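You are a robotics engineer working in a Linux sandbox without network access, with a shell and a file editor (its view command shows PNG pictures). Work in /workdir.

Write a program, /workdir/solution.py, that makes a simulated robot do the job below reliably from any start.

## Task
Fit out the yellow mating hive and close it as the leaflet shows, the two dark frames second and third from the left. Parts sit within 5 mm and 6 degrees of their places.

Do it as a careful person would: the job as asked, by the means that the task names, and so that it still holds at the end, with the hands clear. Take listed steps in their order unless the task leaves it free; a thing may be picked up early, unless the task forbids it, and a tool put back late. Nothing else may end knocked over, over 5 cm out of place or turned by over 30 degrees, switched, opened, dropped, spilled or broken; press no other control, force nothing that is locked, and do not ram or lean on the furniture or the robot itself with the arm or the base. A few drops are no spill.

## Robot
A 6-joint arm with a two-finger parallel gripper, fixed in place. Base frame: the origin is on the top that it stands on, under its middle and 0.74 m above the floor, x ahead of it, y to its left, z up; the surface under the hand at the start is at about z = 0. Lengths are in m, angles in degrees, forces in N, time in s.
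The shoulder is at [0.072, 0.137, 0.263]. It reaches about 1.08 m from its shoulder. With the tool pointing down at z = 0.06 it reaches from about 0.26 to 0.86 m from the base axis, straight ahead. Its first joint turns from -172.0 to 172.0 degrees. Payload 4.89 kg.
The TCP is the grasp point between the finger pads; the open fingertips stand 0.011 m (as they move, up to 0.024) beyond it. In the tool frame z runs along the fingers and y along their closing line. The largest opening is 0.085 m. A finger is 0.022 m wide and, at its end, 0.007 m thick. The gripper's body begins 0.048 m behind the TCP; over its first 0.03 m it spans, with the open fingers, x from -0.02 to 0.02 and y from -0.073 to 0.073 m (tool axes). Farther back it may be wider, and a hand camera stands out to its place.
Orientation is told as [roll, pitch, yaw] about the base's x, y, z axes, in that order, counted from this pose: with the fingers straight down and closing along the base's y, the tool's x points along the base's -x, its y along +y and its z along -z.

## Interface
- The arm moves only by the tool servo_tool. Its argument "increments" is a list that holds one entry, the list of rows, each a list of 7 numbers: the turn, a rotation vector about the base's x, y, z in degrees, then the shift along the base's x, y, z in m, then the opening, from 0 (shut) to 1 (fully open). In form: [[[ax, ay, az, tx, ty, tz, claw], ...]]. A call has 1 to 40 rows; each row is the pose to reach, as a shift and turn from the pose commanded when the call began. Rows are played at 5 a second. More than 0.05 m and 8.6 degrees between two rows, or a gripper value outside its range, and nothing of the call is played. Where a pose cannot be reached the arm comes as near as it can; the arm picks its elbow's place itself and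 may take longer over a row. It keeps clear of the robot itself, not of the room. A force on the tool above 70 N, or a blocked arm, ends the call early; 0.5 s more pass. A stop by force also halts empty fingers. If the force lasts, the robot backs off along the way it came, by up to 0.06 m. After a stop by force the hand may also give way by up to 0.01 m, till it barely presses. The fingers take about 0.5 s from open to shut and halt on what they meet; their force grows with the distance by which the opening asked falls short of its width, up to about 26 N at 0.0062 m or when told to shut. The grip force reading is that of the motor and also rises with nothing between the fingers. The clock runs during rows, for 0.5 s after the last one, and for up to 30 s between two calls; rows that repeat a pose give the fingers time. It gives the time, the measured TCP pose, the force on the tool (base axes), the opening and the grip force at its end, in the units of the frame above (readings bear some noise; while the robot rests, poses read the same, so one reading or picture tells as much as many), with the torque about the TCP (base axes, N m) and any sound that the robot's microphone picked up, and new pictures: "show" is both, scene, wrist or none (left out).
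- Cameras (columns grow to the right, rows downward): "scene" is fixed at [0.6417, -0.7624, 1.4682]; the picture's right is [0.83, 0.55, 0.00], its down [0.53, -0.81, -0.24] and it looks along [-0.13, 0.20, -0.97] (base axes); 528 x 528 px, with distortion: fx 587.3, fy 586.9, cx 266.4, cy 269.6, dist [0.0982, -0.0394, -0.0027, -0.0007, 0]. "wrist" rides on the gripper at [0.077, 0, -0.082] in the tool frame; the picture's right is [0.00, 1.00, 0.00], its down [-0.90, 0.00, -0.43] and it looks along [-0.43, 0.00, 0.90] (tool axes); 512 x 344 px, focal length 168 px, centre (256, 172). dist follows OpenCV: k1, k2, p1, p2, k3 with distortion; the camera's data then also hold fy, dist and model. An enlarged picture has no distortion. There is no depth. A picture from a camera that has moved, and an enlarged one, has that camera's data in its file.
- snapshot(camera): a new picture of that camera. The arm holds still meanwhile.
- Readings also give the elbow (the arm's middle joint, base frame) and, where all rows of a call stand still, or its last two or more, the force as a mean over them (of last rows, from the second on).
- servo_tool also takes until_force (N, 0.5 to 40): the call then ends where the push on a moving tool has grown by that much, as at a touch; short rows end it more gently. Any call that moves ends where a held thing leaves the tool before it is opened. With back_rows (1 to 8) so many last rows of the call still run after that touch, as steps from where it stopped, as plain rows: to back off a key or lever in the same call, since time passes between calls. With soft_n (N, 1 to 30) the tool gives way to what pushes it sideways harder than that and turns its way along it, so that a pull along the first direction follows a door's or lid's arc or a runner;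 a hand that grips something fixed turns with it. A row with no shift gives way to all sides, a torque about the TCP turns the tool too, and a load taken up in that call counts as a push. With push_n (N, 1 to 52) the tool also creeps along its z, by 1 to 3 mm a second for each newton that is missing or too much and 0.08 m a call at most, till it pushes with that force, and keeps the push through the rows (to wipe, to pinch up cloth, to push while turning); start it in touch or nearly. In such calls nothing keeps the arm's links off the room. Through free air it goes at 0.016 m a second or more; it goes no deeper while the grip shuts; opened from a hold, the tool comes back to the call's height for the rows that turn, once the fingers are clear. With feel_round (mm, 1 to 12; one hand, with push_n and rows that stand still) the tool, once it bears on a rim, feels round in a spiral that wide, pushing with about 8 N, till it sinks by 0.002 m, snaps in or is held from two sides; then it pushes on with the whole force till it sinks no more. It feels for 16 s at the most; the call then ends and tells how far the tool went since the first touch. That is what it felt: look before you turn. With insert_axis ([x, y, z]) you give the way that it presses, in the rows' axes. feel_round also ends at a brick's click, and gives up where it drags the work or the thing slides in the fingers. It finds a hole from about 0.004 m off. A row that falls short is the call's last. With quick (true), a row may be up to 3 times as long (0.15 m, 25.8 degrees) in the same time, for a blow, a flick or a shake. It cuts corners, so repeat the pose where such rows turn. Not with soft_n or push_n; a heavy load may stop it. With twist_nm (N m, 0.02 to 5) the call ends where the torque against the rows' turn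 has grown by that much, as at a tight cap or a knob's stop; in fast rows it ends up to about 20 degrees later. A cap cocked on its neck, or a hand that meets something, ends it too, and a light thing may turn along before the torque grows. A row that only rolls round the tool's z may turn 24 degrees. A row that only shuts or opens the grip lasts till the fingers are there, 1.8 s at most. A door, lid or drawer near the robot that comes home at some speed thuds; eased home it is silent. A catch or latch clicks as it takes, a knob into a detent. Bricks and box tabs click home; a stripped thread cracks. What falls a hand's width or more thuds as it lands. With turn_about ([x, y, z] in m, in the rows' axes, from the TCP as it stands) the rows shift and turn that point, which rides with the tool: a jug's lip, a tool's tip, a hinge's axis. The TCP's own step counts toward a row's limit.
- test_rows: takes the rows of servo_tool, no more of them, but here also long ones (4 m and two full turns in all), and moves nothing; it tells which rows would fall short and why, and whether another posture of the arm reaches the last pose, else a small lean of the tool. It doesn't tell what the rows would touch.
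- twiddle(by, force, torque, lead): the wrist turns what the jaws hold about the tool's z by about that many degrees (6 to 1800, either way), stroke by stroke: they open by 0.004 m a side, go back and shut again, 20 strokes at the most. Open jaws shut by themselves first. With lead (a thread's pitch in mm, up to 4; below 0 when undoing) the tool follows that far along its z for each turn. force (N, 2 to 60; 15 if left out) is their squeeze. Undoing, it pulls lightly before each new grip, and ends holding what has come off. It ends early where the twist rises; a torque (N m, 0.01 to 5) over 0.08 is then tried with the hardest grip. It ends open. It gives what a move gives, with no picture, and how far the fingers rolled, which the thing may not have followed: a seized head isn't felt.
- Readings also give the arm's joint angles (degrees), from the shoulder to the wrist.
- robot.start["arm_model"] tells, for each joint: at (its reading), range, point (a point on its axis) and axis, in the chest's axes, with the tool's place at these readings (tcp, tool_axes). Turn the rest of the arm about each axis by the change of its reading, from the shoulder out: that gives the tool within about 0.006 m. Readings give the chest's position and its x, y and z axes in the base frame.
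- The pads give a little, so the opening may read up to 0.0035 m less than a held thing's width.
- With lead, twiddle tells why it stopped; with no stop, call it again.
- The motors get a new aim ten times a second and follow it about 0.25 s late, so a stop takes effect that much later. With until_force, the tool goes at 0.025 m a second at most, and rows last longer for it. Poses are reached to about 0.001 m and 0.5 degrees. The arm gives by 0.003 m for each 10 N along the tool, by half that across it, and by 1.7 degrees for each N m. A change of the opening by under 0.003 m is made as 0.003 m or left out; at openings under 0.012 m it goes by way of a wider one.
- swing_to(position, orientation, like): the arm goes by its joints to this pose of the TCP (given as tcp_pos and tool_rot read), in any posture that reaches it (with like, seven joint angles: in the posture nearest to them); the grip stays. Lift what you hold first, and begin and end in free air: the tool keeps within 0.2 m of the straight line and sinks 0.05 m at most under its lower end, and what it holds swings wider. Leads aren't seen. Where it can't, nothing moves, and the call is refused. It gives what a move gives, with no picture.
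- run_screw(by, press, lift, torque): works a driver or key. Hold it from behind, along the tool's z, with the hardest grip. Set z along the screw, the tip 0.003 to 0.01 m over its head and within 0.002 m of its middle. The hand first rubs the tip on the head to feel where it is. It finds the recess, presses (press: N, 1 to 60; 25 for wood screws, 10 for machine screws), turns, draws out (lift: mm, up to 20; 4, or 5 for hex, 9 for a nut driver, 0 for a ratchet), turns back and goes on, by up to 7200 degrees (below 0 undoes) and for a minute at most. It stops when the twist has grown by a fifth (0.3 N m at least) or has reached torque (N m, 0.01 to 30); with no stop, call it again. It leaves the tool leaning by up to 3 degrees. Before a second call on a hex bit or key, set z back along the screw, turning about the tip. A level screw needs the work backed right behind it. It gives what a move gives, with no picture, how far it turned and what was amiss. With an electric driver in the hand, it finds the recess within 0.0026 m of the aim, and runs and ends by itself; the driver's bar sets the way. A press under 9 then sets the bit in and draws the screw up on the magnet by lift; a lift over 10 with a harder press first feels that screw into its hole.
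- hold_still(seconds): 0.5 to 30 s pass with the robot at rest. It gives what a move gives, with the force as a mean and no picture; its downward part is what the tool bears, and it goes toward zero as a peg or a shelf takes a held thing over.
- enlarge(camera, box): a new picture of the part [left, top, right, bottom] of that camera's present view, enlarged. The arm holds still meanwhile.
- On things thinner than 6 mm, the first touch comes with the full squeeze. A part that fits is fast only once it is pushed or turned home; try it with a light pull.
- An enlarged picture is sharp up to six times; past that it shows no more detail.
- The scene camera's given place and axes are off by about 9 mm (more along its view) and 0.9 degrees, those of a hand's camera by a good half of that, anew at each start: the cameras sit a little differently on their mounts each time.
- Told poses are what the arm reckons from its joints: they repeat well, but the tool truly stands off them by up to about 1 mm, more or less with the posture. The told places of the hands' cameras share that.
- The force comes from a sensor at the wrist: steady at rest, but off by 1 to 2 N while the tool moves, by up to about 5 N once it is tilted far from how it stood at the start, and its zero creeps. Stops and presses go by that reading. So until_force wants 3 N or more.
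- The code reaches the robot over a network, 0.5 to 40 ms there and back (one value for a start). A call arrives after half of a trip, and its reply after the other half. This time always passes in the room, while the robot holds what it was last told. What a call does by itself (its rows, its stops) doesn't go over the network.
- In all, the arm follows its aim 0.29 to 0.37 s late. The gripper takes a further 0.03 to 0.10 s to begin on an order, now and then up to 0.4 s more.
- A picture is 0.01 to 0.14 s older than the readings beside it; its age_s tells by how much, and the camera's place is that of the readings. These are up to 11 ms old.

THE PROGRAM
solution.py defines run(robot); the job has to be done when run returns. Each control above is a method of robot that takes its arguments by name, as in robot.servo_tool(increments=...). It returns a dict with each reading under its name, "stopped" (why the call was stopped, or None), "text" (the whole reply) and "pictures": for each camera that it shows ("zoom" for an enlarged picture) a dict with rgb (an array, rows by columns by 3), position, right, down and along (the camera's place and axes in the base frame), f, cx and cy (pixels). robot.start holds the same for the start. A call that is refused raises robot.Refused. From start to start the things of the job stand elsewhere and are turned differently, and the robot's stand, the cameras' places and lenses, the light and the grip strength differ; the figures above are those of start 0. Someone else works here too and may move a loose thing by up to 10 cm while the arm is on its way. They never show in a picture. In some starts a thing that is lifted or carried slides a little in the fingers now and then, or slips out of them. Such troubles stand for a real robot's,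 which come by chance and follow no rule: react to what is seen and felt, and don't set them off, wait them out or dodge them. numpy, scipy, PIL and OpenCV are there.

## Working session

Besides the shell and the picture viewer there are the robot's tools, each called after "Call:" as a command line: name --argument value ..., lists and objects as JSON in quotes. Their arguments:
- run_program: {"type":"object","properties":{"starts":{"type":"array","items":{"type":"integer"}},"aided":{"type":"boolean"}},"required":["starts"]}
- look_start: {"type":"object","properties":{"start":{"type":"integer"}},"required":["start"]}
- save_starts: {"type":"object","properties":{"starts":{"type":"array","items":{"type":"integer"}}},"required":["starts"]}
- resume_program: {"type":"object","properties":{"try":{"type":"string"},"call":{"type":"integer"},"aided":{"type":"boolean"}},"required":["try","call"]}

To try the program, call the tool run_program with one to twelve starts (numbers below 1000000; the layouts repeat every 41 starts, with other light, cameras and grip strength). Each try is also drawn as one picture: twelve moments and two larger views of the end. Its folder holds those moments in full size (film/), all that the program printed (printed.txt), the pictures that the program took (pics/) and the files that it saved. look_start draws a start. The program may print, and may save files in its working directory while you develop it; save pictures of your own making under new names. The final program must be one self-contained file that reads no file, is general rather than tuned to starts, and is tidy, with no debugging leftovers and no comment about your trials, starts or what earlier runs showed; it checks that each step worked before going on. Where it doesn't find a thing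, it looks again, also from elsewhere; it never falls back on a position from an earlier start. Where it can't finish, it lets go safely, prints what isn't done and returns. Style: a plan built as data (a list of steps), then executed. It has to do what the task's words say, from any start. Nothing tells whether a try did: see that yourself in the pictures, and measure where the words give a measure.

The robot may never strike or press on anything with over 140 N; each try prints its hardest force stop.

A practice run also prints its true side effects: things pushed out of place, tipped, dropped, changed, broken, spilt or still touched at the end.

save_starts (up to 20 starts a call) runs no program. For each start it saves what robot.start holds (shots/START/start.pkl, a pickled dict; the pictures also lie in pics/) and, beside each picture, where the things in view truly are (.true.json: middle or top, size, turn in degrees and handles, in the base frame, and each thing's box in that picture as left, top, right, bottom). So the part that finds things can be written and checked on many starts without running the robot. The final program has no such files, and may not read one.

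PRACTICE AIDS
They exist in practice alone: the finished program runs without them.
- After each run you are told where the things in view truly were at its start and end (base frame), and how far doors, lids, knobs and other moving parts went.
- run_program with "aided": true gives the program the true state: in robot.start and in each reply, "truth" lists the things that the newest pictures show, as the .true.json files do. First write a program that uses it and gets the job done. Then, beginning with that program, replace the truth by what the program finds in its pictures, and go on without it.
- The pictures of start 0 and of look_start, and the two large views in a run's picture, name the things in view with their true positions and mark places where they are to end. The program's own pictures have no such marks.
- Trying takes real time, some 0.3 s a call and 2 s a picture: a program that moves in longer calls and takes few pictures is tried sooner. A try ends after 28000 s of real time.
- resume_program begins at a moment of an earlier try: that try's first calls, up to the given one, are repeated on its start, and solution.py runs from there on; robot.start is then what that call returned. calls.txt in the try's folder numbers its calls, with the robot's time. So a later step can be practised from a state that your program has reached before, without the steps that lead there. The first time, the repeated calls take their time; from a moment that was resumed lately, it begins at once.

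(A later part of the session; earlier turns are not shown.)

```bash
cd /workdir && cat src/g_arm.py src/h_bench.py
```

```text
# ---------------------------------------------------------------- the arm

HUB = np.array([0.06, 0.0, 0.263])
UPPER_ARM, FOREARM, SIDE_STEP, WRIST_STEP, TOOL_LENGTH = 0.425, 0.392, 0.134, 0.1, 0.242
JOINT_LIMITS = np.array([(-165, 165), (-28, 105), (16, 158), (-55, 260), (20, 160), (-170, 170)]).T
POST_TURN = -95  # beyond this turn of the base, the arm comes near the post on its stand
FELL_SHORT = "out of reach"
DOWN = turn("y", 180)
CAMERA_IN_TOOL = shift(0.077, 0, -0.082) @ turn("y", -25.5) @ turn("z", 90)


def arm_frames(joints):
    """The frames of the shoulder, elbow, wrist, wrist centre and tool."""
    shoulder = shift(*HUB) @ turn("z", joints[0])
    elbow = shoulder @ turn("y", joints[1]) @ shift(z=UPPER_ARM)
    wrist = elbow @ turn("y", joints[2]) @ shift(z=FOREARM) @ turn("y", -joints[3])
    centre = wrist @ shift(WRIST_STEP, SIDE_STEP)
    tool = centre @ turn("x", 90 - joints[4]) @ turn("z", -joints[5]) @ DOWN @ shift(z=TOOL_LENGTH)
    return shoulder, elbow, wrist, centre, tool


def tool_pose(joints):
    return arm_frames(joints)[-1]


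def joints_for(tool):
    """The joint angles that give this pose of the tool, or None."""
    centre = tool[:3, 3] - TOOL_LENGTH * tool[:3, 2] - HUB
    radius = np.hypot(*centre[:2])
    if radius < SIDE_STEP + 0.05:
        return None
    base = heading(centre) - np.degrees(np.arcsin(SIDE_STEP / radius))
    axes = turn("z", -base) @ tool @ DOWN
    pitch, lean, roll = np.arctan2(axes[0, 2], axes[2, 2]), -np.arcsin(axes[1, 2]), np.arctan2(axes[1, 0], axes[1, 1])
    out = np.sqrt(radius ** 2 - SIDE_STEP ** 2) - WRIST_STEP * np.cos(pitch)
    up = centre[2] + WRIST_STEP * np.sin(pitch)
    bend = np.arccos(np.clip((out ** 2 + up ** 2 - UPPER_ARM ** 2 - FOREARM ** 2) / (2 * UPPER_ARM * FOREARM), -1, 1))
    lift = np.arctan2(out, up) - np.arctan2(FOREARM * np.sin(bend), UPPER_ARM + FOREARM * np.cos(bend))
    joints = np.array([base, *np.degrees([lift, bend, lift + bend - pitch, np.pi / 2 - lean, -roll])])
    return joints if ((joints > JOINT_LIMITS[0]) & (joints < JOINT_LIMITS[1])).all() else None


def limbs(joints):
    """The arm as capsules (end, end, radius): shoulder, upper arm, elbow, forearm (two) and wrist (three)."""
    shoulder, elbow, wrist, centre, tool = arm_frames(joints)
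    forearm = elbow @ turn("y", joints[2])
    ends = [(shoulder, (0, 0.06, 0), shoulder, (0, 0.158, 0), 0.064),
            (shoulder, (0, 0.138, 0), elbow, (0, 0.138, 0), 0.062),
            (elbow, (0, 0.138, 0), elbow, (0, 0.007, 0), 0.082),
            (elbow, (0, 0.007, 0), wrist, (0, 0.007, 0), 0.05),
            (forearm, (0, 0.007, FOREARM - 0.1), forearm, (0, 0.007, FOREARM - 0.035), 0.074),
            (wrist, (0, -0.035, 0), wrist, (0, 0.15, 0), 0.048),
            (centre, (-0.12, 0, 0), centre, (0.02, 0, 0), 0.05),
            (tool, (0, 0, -0.27), tool, (0, 0, -0.17), 0.05)]
    return [(apply(a, at_a), apply(b, at_b), radius) for a, at_a, b, at_b, radius in ends]


def upright(joints):
    """Joint angles with the same turn of base and wrist, and the hand high over the table."""
    return np.array([joints[0], 0, 80, 80, 90, joints[5]])


def raised(joints, carried, height):
    """Joint angles at which the hand and its load are at least that high: straight up, where the arm reaches."""
    tool = tool_pose(joints)
    lack = max(0.0, height - min(lowest(shape, tool @ pose) for shape, pose in carried))
    above = joints_for(shift(z=lack) @ tool)
    if above is not None and np.abs(above - joints).max() < 60:
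        return above
    return joints - np.array([0, 1, 0, 1, 0, 0]) * np.degrees(lack / np.hypot(*(tool[:2, 3] - HUB[:2])))


def climb(joints, carried, height):
    return [joints] + [raised(joints, carried, level) for level in np.arange(height, 0, -0.04)[::-1]]


def capsule_gap(points, start, end, radius):
    run = end - start
    along = np.clip((points - start) @ run / (run @ run), 0, 1)
    return np.sqrt(((points - start - along[:, None] * run) ** 2).sum(1).min()) - radius


class Room:
    """The (shape, pose) bodies that are to be kept clear of, with the table and the robot's stand."""

    ENOUGH = 0.03

    def __init__(self, bodies):
        self.bodies, self.sweeps = list(bodies) + FIXTURES, {}
        self.wires = [apply(pose, shape.wire) for shape, pose in self.bodies]
        self.lows, self.highs = (np.array([end(wire, axis=0) for wire in self.wires]) for end in (np.min, np.max))

    def near(self, points, reach):
        return np.flatnonzero(((points.min(0) - reach < self.highs) & (points.max(0) + reach > self.lows)).all(1))

    def gap_to(self, shape, pose, enough=ENOUGH, table=True):
        corners = apply(pose, shape.corners)
        gaps = [gap(shape, pose, *self.bodies[i], enough) for i in self.near(corners, enough)]
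        return min(gaps + [enough] + [corners[:, 2].min()] * table)

    def gap_to_arm(self, joints, carried=()):
        """The clearance of the limbs beyond the shoulder from the bodies, each other and what the wrist carries."""
        tool, capsules = tool_pose(joints), limbs(joints)
        least = min(self.ENOUGH, capsule_gap(np.linspace(*capsules[-2][:2], 8), *capsules[1]) - 0.057)
        for number, (start, end, radius) in enumerate(capsules[1:]):
            wires = [self.wires[i] for i in self.near(np.array([start, end]), radius + self.ENOUGH)
                     if number > 0 or self.bodies[i][0] is not STAND]
            wires += [apply(tool @ pose, shape.wire[::3]) for shape, pose in carried if number in (0, 2)]
            gaps = [capsule_gap(wire, start, end, radius) for wire in wires]
            least = min(least, min(start[2], end[2]) - radius, *gaps)
        return least

    def gap_to_shoulder(self, base):
        if base not in self.sweeps:
            shoulder = limbs([base, 0, 90, 90, 90, 0])[0]
            self.sweeps[base] = min([self.ENOUGH] + [capsule_gap(wire, *shoulder) for wire in self.wires[:-1]])
        return self.sweeps[base]

    def lets_turn(self, start, goal):
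        """Whether the base can turn from one angle to the other without its shoulder sweeping anything."""
        least = min(-0.007, self.gap_to_shoulder(round(start)) - 0.0005)
        return all(self.gap_to_shoulder(round(base)) > least for base in np.linspace(start, goal, int(abs(goal - start) / 4) + 2))

    def clearance(self, joints, carried):
        """The clearance of the whole robot; that of the big limbs counts threefold."""
        tool = tool_pose(joints)
        return min([3 * self.gap_to_arm(joints, carried)] + [self.gap_to(shape, tool @ pose) for shape, pose in carried])

    def route(self, start, goal, carried):
        """Joint angles to pass through on a free way from start to goal, or None. Long ways pass over the parts."""
        short = np.linalg.norm((tool_pose(start) - tool_pose(goal))[:3, 3]) < 0.06
        halves = [[climb(end, carried, height) for end in (start, goal)]
                  for height in (0.0, 0.125, 0.15, 0.19, 0.24, 0.31) if height or short]
        halves += [[climb(end, carried, height) + [upright(end)] for end in (start, goal)] for height in (0.0, 0.15)]
        if min(start[0], goal[0]) < POST_TURN:
            halves += [[half + [[max(half[-1][0], POST_TURN), *half[-1][1:]]] for half in pair] for pair in halves]
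        ways = [up + down[::-1] for up, down in halves]
        at_ends = min(self.clearance(end, carried) for end in (start, goal))
        for margin in (min(0.02, at_ends - 0.003), min(0.008, at_ends - 0.005)):
            for way in ways if self.lets_turn(start[0], goal[0]) else ():
                legs = zip(np.array(way), np.array(way[1:]))
                steps = np.vstack([start, *(np.linspace(a, b, int(np.ceil(np.abs(b - a).max() / 3)) + 1)[1:] for a, b in legs)])
                if all(self.clearance(joints, carried) > margin for joints in steps):
                    return steps
        return None


class Arm:
    """Moves the robot and keeps its latest readings."""

    def __init__(self, robot):
        self.robot, self.opening = robot, FULL_OPENING
        self.note(robot.start)

    def call(self, control, **arguments):
        try:
            return getattr(self.robot, control)(**arguments)
        except self.robot.Refused as refusal:
            raise Trouble(f"the robot refused a call ({refusal})") from refusal

    def note(self, reply):
        self.reply, self.width = reply, reply["grip_width"]
        self.pose = shift(*reply["tcp_pos"])
        self.pose[:3, :3] = Rotation.from_euler("xyz", reply["tool_rot"], degrees=True).as_matrix() @ DOWN[:3, :3]
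        self.joints = np.delete(reply["joint angles"], 2)
        return reply.get("stopped")

    def play(self, poses, **guards):
        """Pass through the poses, one a row. Tells why the robot stopped on the way, if it did."""
        origin, rows = self.pose, []
        for number, pose in enumerate(poses, 1):
            rows.append([*rotation_between(origin, pose), *(pose - origin)[:3, 3], self.opening / FULL_OPENING])
            if len(rows) == 40 or np.linalg.norm(rows[-1][:3]) > 150 or number == len(poses):
                stopped = self.note(self.call("servo_tool", increments=[np.array(rows).tolist()], **guards))
                if stopped:
                    return stopped
                if FELL_SHORT in self.reply["text"] and np.linalg.norm((self.pose - pose)[:3, 3]) > 0.003:
                    return FELL_SHORT
                origin, rows = pose, []
        return None

    def follow(self, poses, speed, **guards):
        """Go along a chain of poses, easing in and out."""
        poses = [self.pose] + list(poses)
        lengths = [max(np.linalg.norm((b - a)[:3, 3]), np.linalg.norm(rotation_between(a, b)) / 200, 1e-6)
                   for a, b in zip(poses, poses[1:])]
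        marks = np.concatenate([[0], np.cumsum(lengths)])
        count = int(marks[-1] / (speed * 0.2)) + (3 if speed > 0.03 else 1)
        paces = np.minimum(np.minimum(np.arange(1, count + 1), np.arange(count, 0, -1)), 3 if speed > 0.03 else 1)
        at = np.minimum(marks[-1] * np.cumsum(paces) / paces.sum(), marks[-1])
        rows = np.tile(np.eye(4), (count, 1, 1))
        rows[:, :3, :3] = Slerp(marks, Rotation.from_matrix(np.array(poses)[:, :3, :3]))(at).as_matrix()
        rows[:, :3, 3] = np.column_stack([np.interp(at, marks, np.array(poses)[:, axis, 3]) for axis in range(3)])
        return self.play([*rows, rows[-1]], **guards)

    def move(self, pose, speed=0.08, **guards):
        return self.follow([pose], speed, **guards)

    def swing(self, steps, speed=0.17):
        """Pass through these joint angles. Tells whether the arm reached them all."""
        stopped = self.follow([tool_pose(joints) for joints in steps[1:]] or [self.pose], speed)
        if stopped not in (None, FELL_SHORT):
            raise Trouble(f"the arm was stopped on its way ({stopped})")
        return not stopped

    def set_fingers(self, opening):
        self.opening = float(np.clip(opening, 0, FULL_OPENING))
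        return self.play([self.pose] * 3)

    def straighten_wrist(self):
        """Bring the wrist to the posture that joints_for plans with, in short swings that leave the base alone."""
        if self.joints[4] > 0:
            return
        for joints in np.linspace(self.joints, joints_for(self.pose), 6)[1:]:
            pose = tool_pose(joints)
            orientation = Rotation.from_matrix((pose @ DOWN)[:3, :3]).as_euler("xyz", degrees=True)
            self.note(self.call("swing_to", position=pose[:3, 3].tolist(), orientation=orientation.tolist(),
                                like=np.insert(joints, 2, 0).tolist()))


# ---------------------------------------------------------------- getting about and taking pictures

class Bench:
    """The robot at its table, and what it knows of the things there."""

    def __init__(self, robot):
        self.arm, self.camera = Arm(robot), Camera(robot.start["pictures"]["wrist"])
        self.things = [Thing(name) for name, kind in KINDS.items() for _ in range(kind.count)]
        self.hive, self.leaflet = self.first("hive"), self.first("leaflet")
        self.load, self.load_pose, self.load_width = None, None, None
        self.leaflet_home, self.wide_views, self.called = None, [], []

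    def first(self, name):
        return next(thing for thing in self.things if thing.name == name)

    def known(self):
        return [thing for thing in self.things if thing.pose is not None]

    def loose(self):
        """The parts that are still to go into the hive."""
        return [thing for thing in self.known() if thing.seat is None and thing.name not in FURNISHINGS]

    def riders(self, thing):
        """What moves with a thing: with the hive, the parts that are seated in it."""
        return [other for other in self.things if thing is self.hive and other.seat is not None]

    def settle(self, thing, pose):
        thing.pose = pose
        for rider in self.riders(thing):
            rider.pose = pose @ rider.seat

    def due(self):
        """The parts that the plan has called for and that are not seated, in its order."""
        return [thing for thing in self.called if thing.seat is None]

    def seat(self, thing):
        """Count a part as sitting level on its spot from now on."""
        found = inverse(thing.spot.goal) @ nearest_twin(thing, thing.pose, thing.spot.goal)
        thing.pose = thing.spot.goal @ shift(*found[:2, 3]) @ turn("z", heading(found[:3, 0]))
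        thing.seat = inverse(self.hive.pose) @ thing.pose
        self.redraw_hive()

    def unseat(self, things):
        for thing in things:
            thing.seat = None
        self.redraw_hive()

    def redraw_hive(self):
        self.hive.looks = joined([(HIVE, np.eye(4))] + [(rider.shape, rider.seat) for rider in self.riders(self.hive)])

    def bodies(self, *without):
        return [(thing.shape, thing.pose) for thing in self.known() if thing is not self.load and thing not in without]

    def carried(self):
        """The hand and its load, in the tool's frame."""
        if self.load is None:
            return [(hand(self.arm.opening), np.eye(4))]
        return [(hand(max(self.arm.width, 0)), np.eye(4)), (self.load.shape, self.load_pose)]

    def travel(self, joints):
        """Go to these joint angles if there is a free way."""
        steps = Room(self.bodies()).route(self.arm.joints, joints, self.carried())
        return steps is not None and self.arm.swing(steps, 0.13 if self.load else 0.2)

    def sight_of(self, points, tool):
        """The share of the points that the camera sees past the hand and its load, in this pose of the tool."""
        eye = tool @ CAMERA_IN_TOOL
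        local = apply(inverse(eye), points)
        framed = (np.abs(local[:, :2]) * self.camera.focal < local[:, 2:] * self.camera.size / 2).all(1)
        return (framed & unhidden(points, eye[:3, 3], [(shape, tool @ pose) for shape, pose in self.carried()])).mean()

    def picture(self, points=None):
        """A picture from where the hand is, enlarged on the points as far as they fit in."""
        size, zoom = self.camera.size, 1
        if points is not None:
            local = apply(inverse(self.arm.pose @ CAMERA_IN_TOOL @ twist(self.camera.correction)), points)
            pixels = size / 2 + self.camera.focal * local[:, :2] / local[:, 2:].clip(0.01)
            low, high = pixels.min(0).clip(0, size), pixels.max(0).clip(0, size)
            zoom = min(5, (size / (high - low + 16)).min())
        if zoom < 1.15:
            picture = self.arm.call("snapshot", camera="wrist")["pictures"]["wrist"]
        else:
            corner = ((low + high - size / zoom) / 2).clip(0, size - size / zoom)
            frame = [int(value) for value in (*corner, *(corner + size / zoom))]
            picture = self.arm.call("enlarge", camera="wrist", box=frame)["pictures"]["zoom"]
        robot = FIXTURES + [(UPPER_LIMB, arm_frames(self.arm.joints)[1])]
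        return View(picture, self.camera, [(shape, self.arm.pose @ pose) for shape, pose in self.carried()] + robot)

    def overlook(self, reach, height, target):
        """A wide picture of the target from high up, taken without turning the arm's base."""
        centre = shift(*apply(shift(*HUB) @ turn("z", self.arm.joints[0]), (reach, SIDE_STEP, height)))
        options = []
        for yaw, pitch in itertools.product(range(0, 360, 15), range(-40, 51, 10)):
            tool = centre @ turn("z", yaw) @ turn("y", pitch) @ DOWN @ shift(z=TOOL_LENGTH)
            joints, eye = joints_for(tool), tool @ CAMERA_IN_TOOL @ turn("x", 15)
            if joints is not None and joints[1] < 30:
                miss = angle_between(eye[:3, 2], target - eye[:3, 3])
                options.append((miss + 0.03 * np.abs(joints - self.arm.joints).max(), joints))
        self.arm.swing(np.linspace(self.arm.joints, min(options, key=lambda option: option[0])[1], 60), 0.2)
        return self.picture()

    def look_at(self, points, count, subject=(), earlier=()):
        """Pictures of the points from as different sides as can be reached."""
        centre = (points.min(0) + points.max(0)) / 2
        nearest = 0.22 + 0.7 * np.linalg.norm(points - centre, axis=1).max()
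        probes = centre + 0.4 * (points[::max(1, len(points) // 8)] - centre)
        others, room, options = self.bodies(*subject), Room(self.bodies()), []
        for azimuth, lean, far in itertools.product(range(0, 360, 30), (15, 33), (1, 1.4, 1.9)):
            stand = shift(*centre) @ turn("z", azimuth) @ turn("x", 180 + lean) @ shift(z=-nearest * far)
            hidden = 1 - unhidden(probes, stand[:3, 3], others).mean()
            for roll in range(0, 360, 45):
                eye = stand @ turn("z", roll) @ turn("x", -10)
                joints = joints_for(eye @ inverse(CAMERA_IN_TOOL))
                if joints is not None:
                    options.append((0.8 * far + 3 * hidden + max(0, angle_between(tool_pose(joints)[:3, 2], (0, 0, -1)) - 30) / 30,
                                    eye, joints))
        views = []
        for _ in range(count):
            eyes = [view.pose for view in [*earlier, *views]]

            def cost(option):
                alike = sum(1.5 * np.exp(-(angle_between(option[1][:3, 3] - centre, eye[:3, 3] - centre) / 35) ** 2)
                            + 0.6 * np.exp(-(angle_between(option[1][:3, 1], eye[:3, 1]) / 60) ** 2) for eye in eyes)
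                return option[0] + alike + np.abs((option[2] - self.arm.joints) * [2, 1, 1, 1, 1, 1]).max() / 300

            free = (joints for _, _, joints in sorted(options, key=cost)
                    if room.clearance(joints, self.carried()) > 0.025 and room.lets_turn(self.arm.joints[0], joints[0]))
            if any(self.travel(joints) for joints in itertools.islice(free, 12)):
                views.append(self.picture(points))
        return views
```

```bash
cd /workdir && cat src/i_things.py src/j_find.py
```

```text
# ---------------------------------------------------------------- the things, and where to hold them

Grip = namedtuple("Grip", "pose width cost")
LEANS = (0, -12, 12, -22, 22, -32, 32)
ALL_ROUND = tuple(range(-180, 180, 15))


def grips(point, across, width, depths, leans=LEANS, cost=0.0, slant=0):
    """Grips that close along the heading `across`, with the fingertips `depths` past the point (mm).

    The tool leans about its closing line; the first of the depths costs least.
    """
    frame = shift(*np.multiply(point, MM)) @ turn("z", across - 90) @ turn("x", slant) @ DOWN
    return [Grip(frame @ turn("y", lean) @ shift(z=depth * MM - fingertip(width * MM)) @ turn("z", side), width * MM,
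                 cost + 0.6 * rank)
            for (rank, depth), lean, side in itertools.product(enumerate(depths), leans, (0, 180))]


def rescue_grips(points, axis, width, depths):
    """Grips from all round that close along an axis, for a part that has fallen over."""
    return [grip for point in points
            for grip in grips(point, 90 * (axis != "x"), width, depths, ALL_ROUND, 1.5, 90 * (axis == "z"))]


def round_grips(top, width, depths):
    return ([grip for across in range(0, 180, 15) for grip in grips((0, 0, top), across, width, depths)]
            + rescue_grips([(0, 0, top - 7), (0, 0, top - 12)], "x", width, (6, 1)))


def frame_grips(top, bar, body):
    """Grips on the top bar, best where the camera sees the frame's foot; else on the rim, or on a lug if it lies flat."""
    on_bar = [grip._replace(cost=grip.cost + (grip.pose[2, 0] > -0.15)) for y in (0, -25, 25)
              for grip in grips((0, y, top), 0, bar, (11, 8, 6), cost=abs(y) / 20)]
    on_rim = (rescue_grips([(0, y, top - 6) for y in (-50, 0, 50)], "x", bar, (6,))
              + rescue_grips([(0, -44, 40), (0, 44, 40), (0, -44, 4), (0, 0, 4), (0, 44, 4)], "x", body, (6,)))
    on_lug = [grip._replace(pose=shift(z=(top - 6) * MM) @ turn("y", side) @ grip.pose) for side in (-90, 90) for y in (-63, 63)
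              for grip in grips((0, y, bar / 2), 0, 12, (bar - 3, bar - 6), (0, -15, 15, -30, 30), cost=1.0)]
    return on_bar + on_rim + on_lug


def turns_about(point, *turns):
    centre = shift(*np.multiply(point, MM))
    return tuple(centre @ one @ inverse(centre) for one in turns)


CROWN_GRIPS = (grips((2, 0, 22), 90, 16, (12, 10, 8), LEANS + (-42, 42))
               + grips((7, 0, 22), 0, 54, (12, 10, 8), LEANS + (-42, 42), cost=1.0))
SLIDE_GRIPS = (grips((0, -18, 43), 0, 15, (6, 3), range(-100, 101, 10))
               + [grip for z in (40, 47, 28) for grip in grips((0, -2.4, z), 0, 50, (7, 4), ALL_ROUND, cost=0.5)]
               + rescue_grips([(x, -2.4, z) for x in (-20, 20) for z in (8, 44)], "y", 4.8, (5,))
               + rescue_grips([(x, -2.4, 25) for x in (-17, 17)], "z", 50, (5,)))
FEEDER_GRIPS = (grips((0, 0, 96), 90, 10, (22, 14)) + rescue_grips([(0, 0, 82)], "y", 10, (10, 4))
                + rescue_grips([(0, y, 45) for y in (-35, 0, 35)], "x", 41, (10,)))
CANDY_GRIPS = grips((0, 0, 89.7), 0, 28.4, (9, 7)) + [
    grip for axis, width in (("x", 28.4), ("y", 33.4))
    for grip in rescue_grips([(0, 0, z) for z in (80, 68, 45, 22, 10)], axis, width, (5, 0))]
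CAGE_GRIPS = round_grips(58, 22, (11, 9)) + rescue_grips([(0, 0, 10), (0, 0, 26)], "x", 12, (4,))
UPRIGHT, ON_SIDE, ON_FACE = (np.eye(4),), (turn("y", 90),), (turn("x", 90),)
BACK_TO_FRONT = (turn("z", 180),)
FRAME_MIRRORS = turns_about((0, 0, 44), *(turn("x", angle) for angle in (90, 180, 270)))
SLIDE_MIRRORS = turns_about((0, -2.4, 25), *(turn("y", 90 * k) @ turn("z", 180 * (k // 4)) for k in range(1, 8)))
CANDY_FLIP, = turns_about((0, 0, 44.85), turn("x", 180))
HIVE_LIFT = 0.001
FURNISHINGS = ("hive", "basin", "leaflet", "parts board", "frame rack")
TAKERS = ("feeder", "crown board")
HANGING = ("excluder", "pale frame", "dark frame")

# `turns`: in how many positions about its upright axis it is alike; `plain`: the quality of a good match;
# `near`: the thing it is first looked for by; `floor`: the height it is likely to rest at;
# `mirrors`: turns that it looks much the same after; `lying`: how it can be laid down; `attitudes`: how it may be found.
Kind = namedtuple("Kind", "shape count turns plain near floor grips mirrors lying attitudes",
                  defaults=((), (), UPRIGHT, UPRIGHT))
KINDS = {
    "hive": Kind(HIVE, 1, 1, 0.36, None, HIVE_LIFT, (), BACK_TO_FRONT),
    "leaflet": Kind(LEAFLET, 1, 1, 0.48, None, 0.0, grips((0, 54.7, 264.6), 90, 3.3, (30,), (0, -20, 20), slant=-30),
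                    BACK_TO_FRONT),
    "basin": Kind(BASIN, 1, 2, 0.35, None, 0.0),
    "roof": Kind(ROOF, 1, 2, 0.6, None, 0.008, grips((0, 0, 62), 90, 18, (13, 11, 9))),
    "crown board": Kind(CROWN, 1, 1, 0.55, None, 0.008, CROWN_GRIPS, BACK_TO_FRONT),
    "parts board": Kind(TRAY, 1, 1, 0.45, "crown board", 0.0, (), BACK_TO_FRONT),
    "feeder": Kind(FEEDER, 1, 2, 0.58, "parts board", 0.008, FEEDER_GRIPS, (), ON_SIDE),
    "candy block": Kind(CANDY, 2, 2, 0.62, "parts board", 0.006, CANDY_GRIPS, (turn("z", 90),), ON_SIDE + ON_FACE),
    "queen cage": Kind(CAGE, 1, 12, 0.6, "parts board", 0.006, CAGE_GRIPS,
                       turns_about((0, 0, 29), turn("x", 180)), ON_FACE),
    "entrance slide": Kind(SLIDE, 1, 1, 0.6, "parts board", 0.006, SLIDE_GRIPS, SLIDE_MIRRORS,
                           (turn("x", 56), turn("x", -90)), tuple(turn("x", tilt) for tilt in (0, 30, 55, -90, 180))),
    "cork": Kind(CORK, 1, 12, 0.6, "parts board", 0.006, round_grips(21, 32, (12, 10, 7)),
                 turns_about((0, 0, 13.5), turn("x", 180)), ON_FACE),
    "excluder": Kind(EXCLUDER, 1, 2, 0.52, "roof", 0.010, frame_grips(94, 12, 3), FRAME_MIRRORS, ON_SIDE),
    "frame rack": Kind(RACK, 1, 1, 0.35, "excluder", 0.0),
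    "pale frame": Kind(PALE_FRAME, 3, 2, 0.44, "frame rack", 0.016, frame_grips(88, 16, 12), FRAME_MIRRORS, ON_SIDE),
    "dark frame": Kind(DARK_FRAME, 2, 2, 0.32, "frame rack", 0.016, frame_grips(88, 16, 12), FRAME_MIRRORS, ON_SIDE),
}


class Thing:
    """One thing on the table. Its pose is None while it is not found; once seated it rides with the hive."""

    def __init__(self, name):
        self.name, self.kind, self.shape = name, KINDS[name], KINDS[name].shape
        self.looks, self.pose, self.home, self.seat, self.spot, self.tried_grips = self.shape, None, None, None, None, []

    @property
    def middle(self):
        return apply(self.pose, self.shape.middle)

    def corners(self, margin=0.0):
        """The corners of a box round the thing."""
        return apply(self.pose, list(itertools.product(*zip(self.shape.low - margin, self.shape.high + margin))))

    def twins(self, pose):
        return [pose @ turn("z", 360 * k / self.kind.turns) for k in range(self.kind.turns)]

    def error(self, pose):
        """How far it is from a pose: a distance and an angle."""
        turned = min(np.linalg.norm(rotation_between(self.pose, twin)) for twin in self.twins(pose))
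        angle = angle_between(self.pose[:3, 2], pose[:3, 2]) if self.kind.turns > 2 else turned
        return np.linalg.norm(self.middle - apply(pose, self.shape.middle)), angle


# ---------------------------------------------------------------- finding the things

SURE, FAIR, FAINT = 0.8, 0.55, 0.35
LEDGES = (0.04, 0.07, 0.1, 0.125)
TABLE_QUARTERS = [(0.3, 0.3, 0.1), (0.7, 0.2, 0.0), (0.7, -0.25, 0.0), (0.3, -0.3, 0.0)]


def best_of(matches):
    return max(matches, key=lambda match: match.quality, default=Match(None, 0.0))


def preferred(likely, unlikely, factor):
    """The likely match, unless the other is better by that factor."""
    return unlikely if unlikely.quality > factor * likely.quality else likely


def judge(bench, thing, pose, views, reach, level=False):
    """Fit a thing from a first guess. A good match has a quality near 1; wrong colours lower it."""
    shape = thing.looks
    others = bench.bodies(thing, *bench.riders(thing))
    if thing.name in FURNISHINGS or thing.seat is not None or len(views) < 2:
        lift, tilt = 0.3, 0.1
    elif level:
        middle = apply(pose, shape.middle)
        lift, tilt, pose = 3, 0.02, shift(*middle) @ turn("z", heading(pose[:3, 0])) @ shift(*-shape.middle)
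    else:
        lift, tilt = 3, 10 if shape is SLIDE or angle_between(pose[:3, 2], UP) > 4 else 1.5
    match = fit(shape, pose, views, (reach / MM, reach / MM, lift, tilt, tilt, 8), reach, others)
    return Match(match.pose, match.quality / thing.kind.plain * min(1, cover(shape, match.pose, views, others) / 0.55))


def fallen_attitudes(kind):
    tilts = (25, 55, 90) + (-25, -55, -90) * (kind.turns == 1)
    return tuple(turn(axis, tilt) for axis in ("x" if kind.turns > 2 else "xy") for tilt in tilts) + (turn("x", 180),)


def plausible(bench, thing, pose):
    """Whether a thing in this pose keeps out of the others, and rests on something."""
    if thing is bench.hive:
        return True
    bodies = bench.bodies(thing)
    if any(overlap(thing.shape, pose, *body) for body in bodies if body[0] not in (TRAY, RACK, CROWN)):
        return False
    on_ground = -0.012 < lowest(thing.shape, pose) < thing.kind.floor + 0.015
    return on_ground or any(gap(thing.shape, pose, *body) < 0.007 for body in bodies)


def seek(bench, thing, views, centre, span, fallen):
    """The best match of a thing within `span` of `centre`; if `fallen`, in any attitude and on top of others too."""
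    kind, filled = thing.kind, bench.riders(thing)
    attitudes, floors = kind.attitudes + fallen_attitudes(kind) * fallen, (kind.floor,) + LEDGES * (fallen and span < 0.4)
    most = 4 + 2 * kind.count + len(attitudes) + 3 * (len(floors) - 1) + 4 * (span > 0.4)
    guesses = [guess for shape in [thing.looks] + [SHEET] * (thing is bench.leaflet)
               for guess in search(shape, attitudes, views, centre, span, floors, most)
               if not filled or angle_between(guess[:3, 0], thing.pose[:3, 0]) < 90]

    def trial(guess):
        pose, quality = judge(bench, thing, guess, views, np.clip(thing.shape.radius / 8, 0.006, 0.02))
        return Match(pose, quality if plausible(bench, thing, pose) else min(quality, 1) * 0.4)

    matches = sorted(map(trial, guesses), key=lambda match: -match.quality)
    mirrors = UPRIGHT + kind.mirrors * (not filled and (fallen or kind.turns == 1))
    return best_of(matches + [trial(match.pose @ mirror) for match in matches[:2 + fallen] for mirror in mirrors])


def recognise(bench, thing, views, centre=None, span=0.13, fallen=False):
    """Find a thing in the views, where it was or within `span` of `centre`. Tells whether it was found."""
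    if not views:
        return False
    fair = FAIR if thing.seat is None else FAINT
    match = best_of([] if thing.pose is None else [judge(bench, thing, thing.pose, views, 0.005)])
    for anyhow in (False, True)[:1 + fallen]:
        if match.quality < SURE:
            other = seek(bench, thing, views, thing.middle if centre is None else centre, span, anyhow)
            match = preferred(match, other, 1.15 if match.quality > fair else 1)
    if match.quality < fair:
        return False
    tilt = angle_between(match.pose[:3, 2], UP)
    if tilt > 8 and len(views) > 1:
        match = best_of([match] + [judge(bench, thing, match.pose @ mirror, views, 0.004) for mirror in thing.kind.mirrors])
    elif 0.3 < tilt < 8 and thing.shape is not SLIDE:
        match = preferred(judge(bench, thing, match.pose, views, 0.004, level=True), match, 1.15)
    bench.settle(thing, handiest(thing, match.pose) if tilt > 30 else match.pose)
    return True


def handiest(thing, pose):
    """Of the poses that a fallen part looks the same in, the one that its grips are laid out for."""
    if thing.kind.turns > 2:
        return pose @ turn("z", heading(pose[2, :2]) - 90)
    if thing.shape is CANDY:
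        foot = (pose if thing.pose is None else thing.pose)[:3, 3]
        return min(pose, pose @ CANDY_FLIP, key=lambda twin: np.linalg.norm(twin[:3, 3] - foot) + 3 * twin[2, 3])
    return pose


def find_rack(bench, views):
    """Place the rack, which is hard to see, by the things that hang in it."""
    rack, hung = bench.first("frame rack"), [thing for thing in bench.known() if thing.name in HANGING]
    rack.pose = None
    guesses = [shift(*thing.middle[:2]) @ turn("z", heading(thing.pose[:3, 0]) + side) @ shift(-notch * MM)
               for thing in hung[:1] for side in (0, 180) for notch in RACK_NOTCHES]
    held = [sum(abs(apply(inverse(guess), thing.middle)[0]) < 0.125 for thing in hung) for guess in guesses]
    rack.pose = best_of([judge(bench, rack, guess, views, 0.003)
                         for guess, count in zip(guesses, held) if count == max(held)]).pose


def spot_in_table(bench, thing, views):
    """Search the views for a thing by its neighbour, or else all over the table."""
    neighbour = bench.first(thing.kind.near) if thing.kind.near else None
    if thing.shape is RACK:
        find_rack(bench, views)
    elif neighbour not in bench.known() or not recognise(bench, thing, views, neighbour.middle, 0.3):
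        recognise(bench, thing, views, (0.5, 0.0), 0.65)


def area(centre, span):
    return np.array(list(itertools.product(*((middle - span, middle + span) for middle in centre[:2]), (0, 0.1))))


def locate(bench, thing, count=2):
    """Look at a thing closely. If it is not where it was, look round there, and then all over the table."""
    subject = [thing, *bench.riders(thing)]
    fallen = thing.name not in FURNISHINGS
    start = next((one.middle for one in (thing, bench.first(thing.kind.near or "hive")) if one.pose is not None), None)
    for centre, span, extra in ((start, 0, 0), (start, 0.14, 1), (start, 0.28, 1), ((0.55, 0.0), 0.5, 2)):
        if centre is None or (thing.pose is None and not span):
            continue
        if span:
            views = bench.look_at(area(centre, span), count + extra, subject)
            if not recognise(bench, thing, views, centre, span + 0.08, fallen):
                continue
        for _ in range(2):
            before = thing.middle
            views = bench.look_at(thing.corners(0.015), count + extra, subject)
            if not recognise(bench, thing, views, fallen=fallen and bool(span or thing.tried_grips)):
                break
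            if np.linalg.norm(thing.middle - before) < 0.02:
                return views
    raise Trouble(f"the {thing.name} was not found")


def look_round(bench, thing):
    """See anew where the loose parts beside a thing are."""
    beside = [other for other in bench.loose() if other is not thing and np.linalg.norm(other.middle - thing.middle) < 0.16]
    if beside:
        views = bench.look_at(np.vstack([other.corners(0.02) for other in beside]), 3, beside)
        for other in beside:
            recognise(bench, other, views, fallen=True)


def calibrate(bench, views=()):
    """Learn how the camera sits on its mount: from the open finger pads, and from views of the hive."""
    blend = copy.copy(bench.wide_views[0])
    blend.rgb, blend.blurs = np.median([view.rgb for view in bench.wide_views], axis=0), {}
    (_, tool), *blend.foreground = blend.foreground
    for reach in (0.008, 0.003):
        bench.camera.certainty = Camera.AS_MOUNTED
        fit(OPEN_PADS, tool, [blend], [0.05] * 6, reach, calibrate=True)
    if views:
        pose = shift(z=HIVE_LIFT - bench.hive.pose[2, 3]) @ bench.hive.pose
        match = fit(HIVE, pose, views, (10, 10, 0.3, 0.05, 0.05, 4), 0.006, bench.bodies(bench.hive), calibrate=True)
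        bench.settle(bench.hive, match.pose)


def survey(bench):
    """Look over the table from high up. The base stays still, as its shoulder might sweep the leaflet."""
    arm = bench.arm
    ready = arm.pose.copy()
    ready[:3, 3] = apply(shift(*HUB) @ turn("z", arm.joints[0]), (0.42, SIDE_STEP, 0.21))
    arm.move(ready, 0.15)
    arm.straighten_wrist()
    for stations in (((0.40, 0.6), (0.58, 0.45)), ((0.5, 0.55), (0.3, 0.5))):
        for order, station in zip((1, -1), stations):
            bench.wide_views += [bench.overlook(*station, np.array(target)) for target in TABLE_QUARTERS[::order]]
        spot_things(bench)
        if bench.hive.pose is not None and bench.leaflet.pose is not None:
            return
    if bench.hive.pose is None:
        locate(bench, bench.hive)


def spot_things(bench):
    """Find in the wide views what shows in them; the frames are left for a closer look."""
    bench.camera.balance(bench.wide_views)
    calibrate(bench)
    for thing in bench.things:
        if thing.pose is None and thing.name not in ("dark frame", "pale frame"):
            spot_in_table(bench, thing, bench.wide_views)
        if thing is bench.hive and thing.pose is not None:
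            calibrate(bench, bench.wide_views)


def take_stock(bench):
    """Look closely at the hive and at both boards."""
    views = bench.look_at(bench.hive.corners(0.02), 4, [bench.hive])
    if not recognise(bench, bench.hive, views):
        views = locate(bench, bench.hive, 4)
    bench.camera.balance(views + bench.wide_views)
    calibrate(bench, views + bench.wide_views[::2])
    for names in (("crown board", "parts board", "feeder", "candy block", "queen cage", "entrance slide", "cork"),
                  ("roof", "excluder", "frame rack", "pale frame", "dark frame")):
        group = [thing for name in names for thing in bench.things if thing.name == name]
        known = [thing.corners(0.03) for thing in group if thing.pose is not None and thing.shape is not TRAY]
        views = bench.look_at(np.vstack(known), 3, group) if known else []
        for thing in group:
            if thing.pose is None or thing.shape is RACK or not recognise(bench, thing, views):
                thing.pose = None
                spot_in_table(bench, thing, views)
    for thing in bench.things:
        if thing.pose is None and thing.name not in FURNISHINGS:
            locate(bench, thing)
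    find_rack(bench, views + bench.wide_views)
    for thing in bench.loose():
        thing.home = thing.pose
```

```bash
cd /workdir && cat src/k_choose.py
```

```text
# ---------------------------------------------------------------- choosing grips and places

STAND_OFF, LET_GO, DROP_COST, LEAN = 0.065, 0.0045, 300, 26
Transfer = namedtuple("Transfer", "cost grip opening rise spot drop")


class Spot(namedtuple("Spot", "base pose way fall cant", defaults=(0, 0))):
    """A place for a part in the frame of the `base` thing, or on the table.

    `way` leads there, in mm from it. To make room for the hand, the part may be let go `fall` mm above
    its place, or go in canted about y and right itself when it is let go.
    """

    @property
    def frame(self):
        return np.eye(4) if self.base is None else self.base.pose

    @property
    def goal(self):
        return self.frame @ self.pose

    def poses(self, drop=0.0):
        """The poses that the part is carried through."""
        foot = shift(*self.pose[:3, 3])
        canted = foot @ turn("y", self.cant) @ inverse(foot) @ self.pose
        return [self.frame @ shift(*np.multiply(offset, MM)) @ canted for offset in (*self.way, (0, 0, drop / MM))]


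def at(x, y, z, yaw=0):
    return shift(x * MM, y * MM, z * MM) @ turn("z", yaw)


def tightness(clearance):
    return 0.5 * max(0.0, 0.007 / clearance - 1) if clearance > 0.0008 else np.inf


def slant_cost(tool):
    return (angle_between(tool[:3, 2], (0, 0, -1)) / 40) ** 1.5


def points_down(pose, grip):
    return pose[2, :3] @ grip.pose[:3, 2] < -0.05


def backed_off(tool):
    return [tool @ shift(z=-distance) for distance in (0, 0.008, 0.02, 0.04, STAND_OFF)]


def hand_gap(room, opening, tools):
    return min(room.gap_to(hand(opening), tool, 0.007) for tool in tools)


def within_reach(bench, room, tools):
    joints = [joints_for(tool) for tool in tools]
    return (all(angles is not None for angles in joints) and np.ptp(joints, axis=0).max() < 90
            and all(room.gap_to_arm(angles, [(hand(0.04), np.eye(4))]) > 0.002 for angles in joints)
            and room.lets_turn(bench.arm.joints[0], joints[0][0]))


def fits_round(shape, grip, opening):
    """Whether the fingers, this far open, get to their place without touching the part."""
    return all(gap(hand(opening), tool, shape, np.eye(4), 0.002) > 0.0007 for tool in backed_off(grip.pose)[:4])


def pick_cost(bench, room, shape, pose, grip, rise):
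    """What it costs to take a part with this grip, and how far to open for it."""
    tool = pose @ grip.pose
    lifted = [shift(z=rise * share) @ tool for share in (0, 0.3, 1)]
    if not within_reach(bench, room, [tool, backed_off(tool)[-1], lifted[-1]]) or not fits_round(shape, grip, grip.width + 0.003):
        return np.inf, None
    shut = hand_gap(room, grip.width, lifted)
    options = []
    for play in (0.012, 0.007, 0.004, 0.0025) if shut > 0.0008 else ():
        opening = grip.width + 2 * play
        if fits_round(shape, grip, opening):
            options.append((tightness(min(shut, hand_gap(room, opening, backed_off(tool)))) + tightness(play), opening))
            if options[-1][0] == 0:
                break
    return min(options, default=(np.inf, None))


def place_cost(bench, room, grip, spot):
    """What it costs to set a part down with this grip, and how far above its place to let go."""
    tools = [pose @ grip.pose for pose in spot.poses()]
    if not within_reach(bench, room, [tools[-1], tools[0], backed_off(tools[-1])[-1]]):
        return np.inf, None
    options = []
    for drop in MM * np.arange(0, spot.fall + 1, 2):
        if options and min(options)[0] < DROP_COST * drop:
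            break
        tools = [pose @ grip.pose for pose in spot.poses(drop)]
        way = [*tools, *(shift(z=height) @ tools[-1] for height in (0.01, 0.025))]
        clearance = min(hand_gap(room, grip.width, way), hand_gap(room, grip.width + LET_GO, backed_off(tools[-1])) + 0.002)
        options.append((tightness(clearance) + DROP_COST * drop, drop))
    return min(options)


def best_transfer(bench, thing, pose, spots, without=(), limit=12.0):
    """The cheapest way to carry a thing from a pose to one of the spots with one grip, or None."""
    room = Room(bench.bodies(thing, *without))
    rise = next((rise for rise in (0.03, 0.06) if thing.name not in HANGING
                 and room.gap_to(thing.shape, shift(z=rise) @ pose) > 0.012), 0.11)
    spots = [spot._replace(pose=twin) for spot in spots for twin in thing.twins(spot.pose)]
    spots = [(spot, spot.goal) for spot in spots]
    options = []
    for number, grip in enumerate(thing.kind.grips):
        start = joints_for(pose @ grip.pose) if points_down(pose, grip) else None
        for spot, goal in spots if start is not None else ():
            tool = goal @ grip.pose
            end = joints_for(tool) if points_down(goal, grip) else None
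            if end is not None:
                cost = grip.cost + slant_cost(pose @ grip.pose) + slant_cost(tool) + np.abs(end - start).max() / 500
                cost += sum(angle_between(pose[:3, :3] @ grip.pose[:3, 2], way) < 6 for way in thing.tried_grips)
                options.append((cost + max(abs(start[5]), abs(end[5]), 140) / 30 - 140 / 30, number, spot))
    best, picks = None, {}
    for cost, number, spot in sorted(options, key=lambda option: option[0]):
        grip = thing.kind.grips[number]
        if cost > limit:
            break
        if number not in picks:
            picks[number] = pick_cost(bench, room, thing.shape, pose, grip, rise)
        if cost + picks[number][0] < limit:
            placing, drop = place_cost(bench, room, grip, spot)
            if cost + picks[number][0] + placing < limit:
                best = Transfer(cost + picks[number][0] + placing, grip, picks[number][1], rise, spot, drop)
                limit = 0.8 * best.cost - 0.1
    return best


def ground_heights(bodies, points):
    """The height of what lies topmost at each of the points (x, y)."""
    sky = np.column_stack([points, np.ones(len(points))])
    return np.max([np.zeros(len(sky))] + [1 - shape.cast(apply(inverse(pose), sky), np.tile(-pose[2, :3], (len(sky), 1)))[0]
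                                          for shape, pose in bodies], axis=0)


def free_spots(bench, thing, attitudes=UPRIGHT, count=4):
    """Places on the table or a board with room all round, the roomiest and handiest first."""
    bodies = bench.bodies(thing)
    table = Delaunay(np.vstack([apply(pose, shape.corners)[:, :2] for shape, pose in bodies]))
    grid = np.mgrid[-0.2:1.1:0.02, -0.8:0.8:0.02].transpose(1, 2, 0)
    heights = ground_heights(bodies + FIXTURES, grid.reshape(-1, 2)).reshape(grid.shape[:2])
    heights[table.find_simplex(grid) < 0] = 1
    stances = [resting(thing.shape, attitude) for attitude in attitudes]
    footprint = max(np.linalg.norm(apply(stance, thing.shape.corners)[:, :2], axis=1).max() for stance in stances)
    flat = sum(0.02 * distance_transform_edt(np.abs(heights - level) < 0.004) for level in (0.0, 0.008))
    room = 0.02 * distance_transform_edt(heights < 0.012)
    score = np.where(flat > footprint + 0.015, np.minimum(room - footprint, 0.08), -1)
    score = score - 0.1 * np.abs(np.linalg.norm(grid - HUB[:2], axis=2) - 0.55)
    yaws = range(0, 360 // thing.kind.turns if attitudes is UPRIGHT else 360, 45)
    spots = []
    for _ in range(count):
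        i, j = np.unravel_index(score.argmax(), score.shape)
        if score[i, j] > -0.5:
            spots += [Spot(None, shift(*grid[i, j], heights[i, j]) @ turn("z", yaw) @ stance, [(0, 0, 25)], 2)
                      for stance in stances for yaw in yaws]
        score[max(0, i - 4):i + 5, max(0, j - 4):j + 5] = -1
    return spots


def leaning_spots(bench, thing):
    """Places where a frame leans against the roof, which waits on the table till the end."""
    roof, room, spots = bench.first("roof").pose, Room(bench.bodies(thing)), []
    stance = turn("y", LEAN) @ shift(-thing.shape.solids[1][:, 0].max())
    for side, reach, offsets in ((90, 71.5, (0, -70, 70)), (-90, 71.5, (0, -70, 70)), (0, 134, (0,)), (180, 134, (0,))):
        for offset in offsets:
            edge = roof @ turn("z", side) @ at(-reach, offset, 47)
            edge = shift(*edge[:3, 3]) @ turn("z", heading(edge[:3, 0]))
            height = edge[2, 3] - ground_heights(room.bodies, apply(edge, [(-0.028, 0, 0)])[:, :2])[0]
            pose = edge @ shift(-height * np.tan(np.radians(LEAN)) - MM, 0, -height) @ stance
            if height > 0.035 and room.gap_to(thing.shape, edge @ at(-4, 0, 4) @ inverse(edge) @ pose) > 0.002:
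                spots.append(Spot(None, pose, [(*(-12 * edge[:2, 0]), 30), (*(-2 * edge[:2, 0]), 8)], 2))
    return spots


def rests(bench, thing):
    """Places to set a part down at, in order to take it with another grip."""
    if thing.name in HANGING:
        room = Room(bench.bodies(thing, bench.first("frame rack")))
        homes = [other.home for other in bench.things if other.name == thing.name and other.home is not None]
        return ([Spot(None, home, [(0, 0, 100)], 4) for home in homes if room.gap_to(thing.shape, home) > 0.004]
                + leaning_spots(bench, thing))
    if thing.shape is SLIDE:
        hooked_on_walls = [Spot(bench.hive, at(75, y, SPACER_Z - 34.3, yaw), [(0, away, 46), (0, 0, 12)])
                           for y, yaw, away in ((68.4, 0, 4), (-68.4, 180, -4), (46.1, 180, -4), (-46.1, 0, 4))]
        return hooked_on_walls + free_spots(bench, thing, thing.kind.lying[:1], 2)
    return free_spots(bench, thing)


def next_transfer(bench, thing, spot):
    """What to carry next, and how, to get the thing to the spot.

    That is the thing itself, straight there or by way of a rest; else what blocks it; else the thing to an open place.
    """
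    best = best_transfer(bench, thing, thing.pose, [spot])
    cost = best.cost if best else 20
    for rest in rests(bench, thing) if cost > 7 else ():
        second = best_transfer(bench, thing, rest.goal, [spot], limit=min(10, cost - 2))
        first = second and best_transfer(bench, thing, thing.pose, [rest], limit=min(12, cost - second.cost - 1))
        if first:
            best, cost = first, first.cost + second.cost
            if cost < 9:
                break
    if best:
        return thing, best
    places = thing.middle, spot.goal[:3, 3]
    loose = [other for other in bench.loose() if other is not thing]
    nearest = sorted(loose, key=lambda other: other.shape.distance(apply(inverse(other.pose), places)).min())[:3]
    for count, other in enumerate(nearest, 1):
        if best_transfer(bench, thing, thing.pose, [spot, *rests(bench, thing)[:8]], nearest[:count]):
            aside = best_transfer(bench, other, other.pose, rests(bench, other))
            if aside:
                return other, aside
    for attitudes in (thing.kind.lying, (thing.pose,)):
        best = best_transfer(bench, thing, thing.pose, free_spots(bench, thing, attitudes, 2))
        if best:
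            return thing, best
    raise Trouble(f"no way was found to take the {thing.name}")
```

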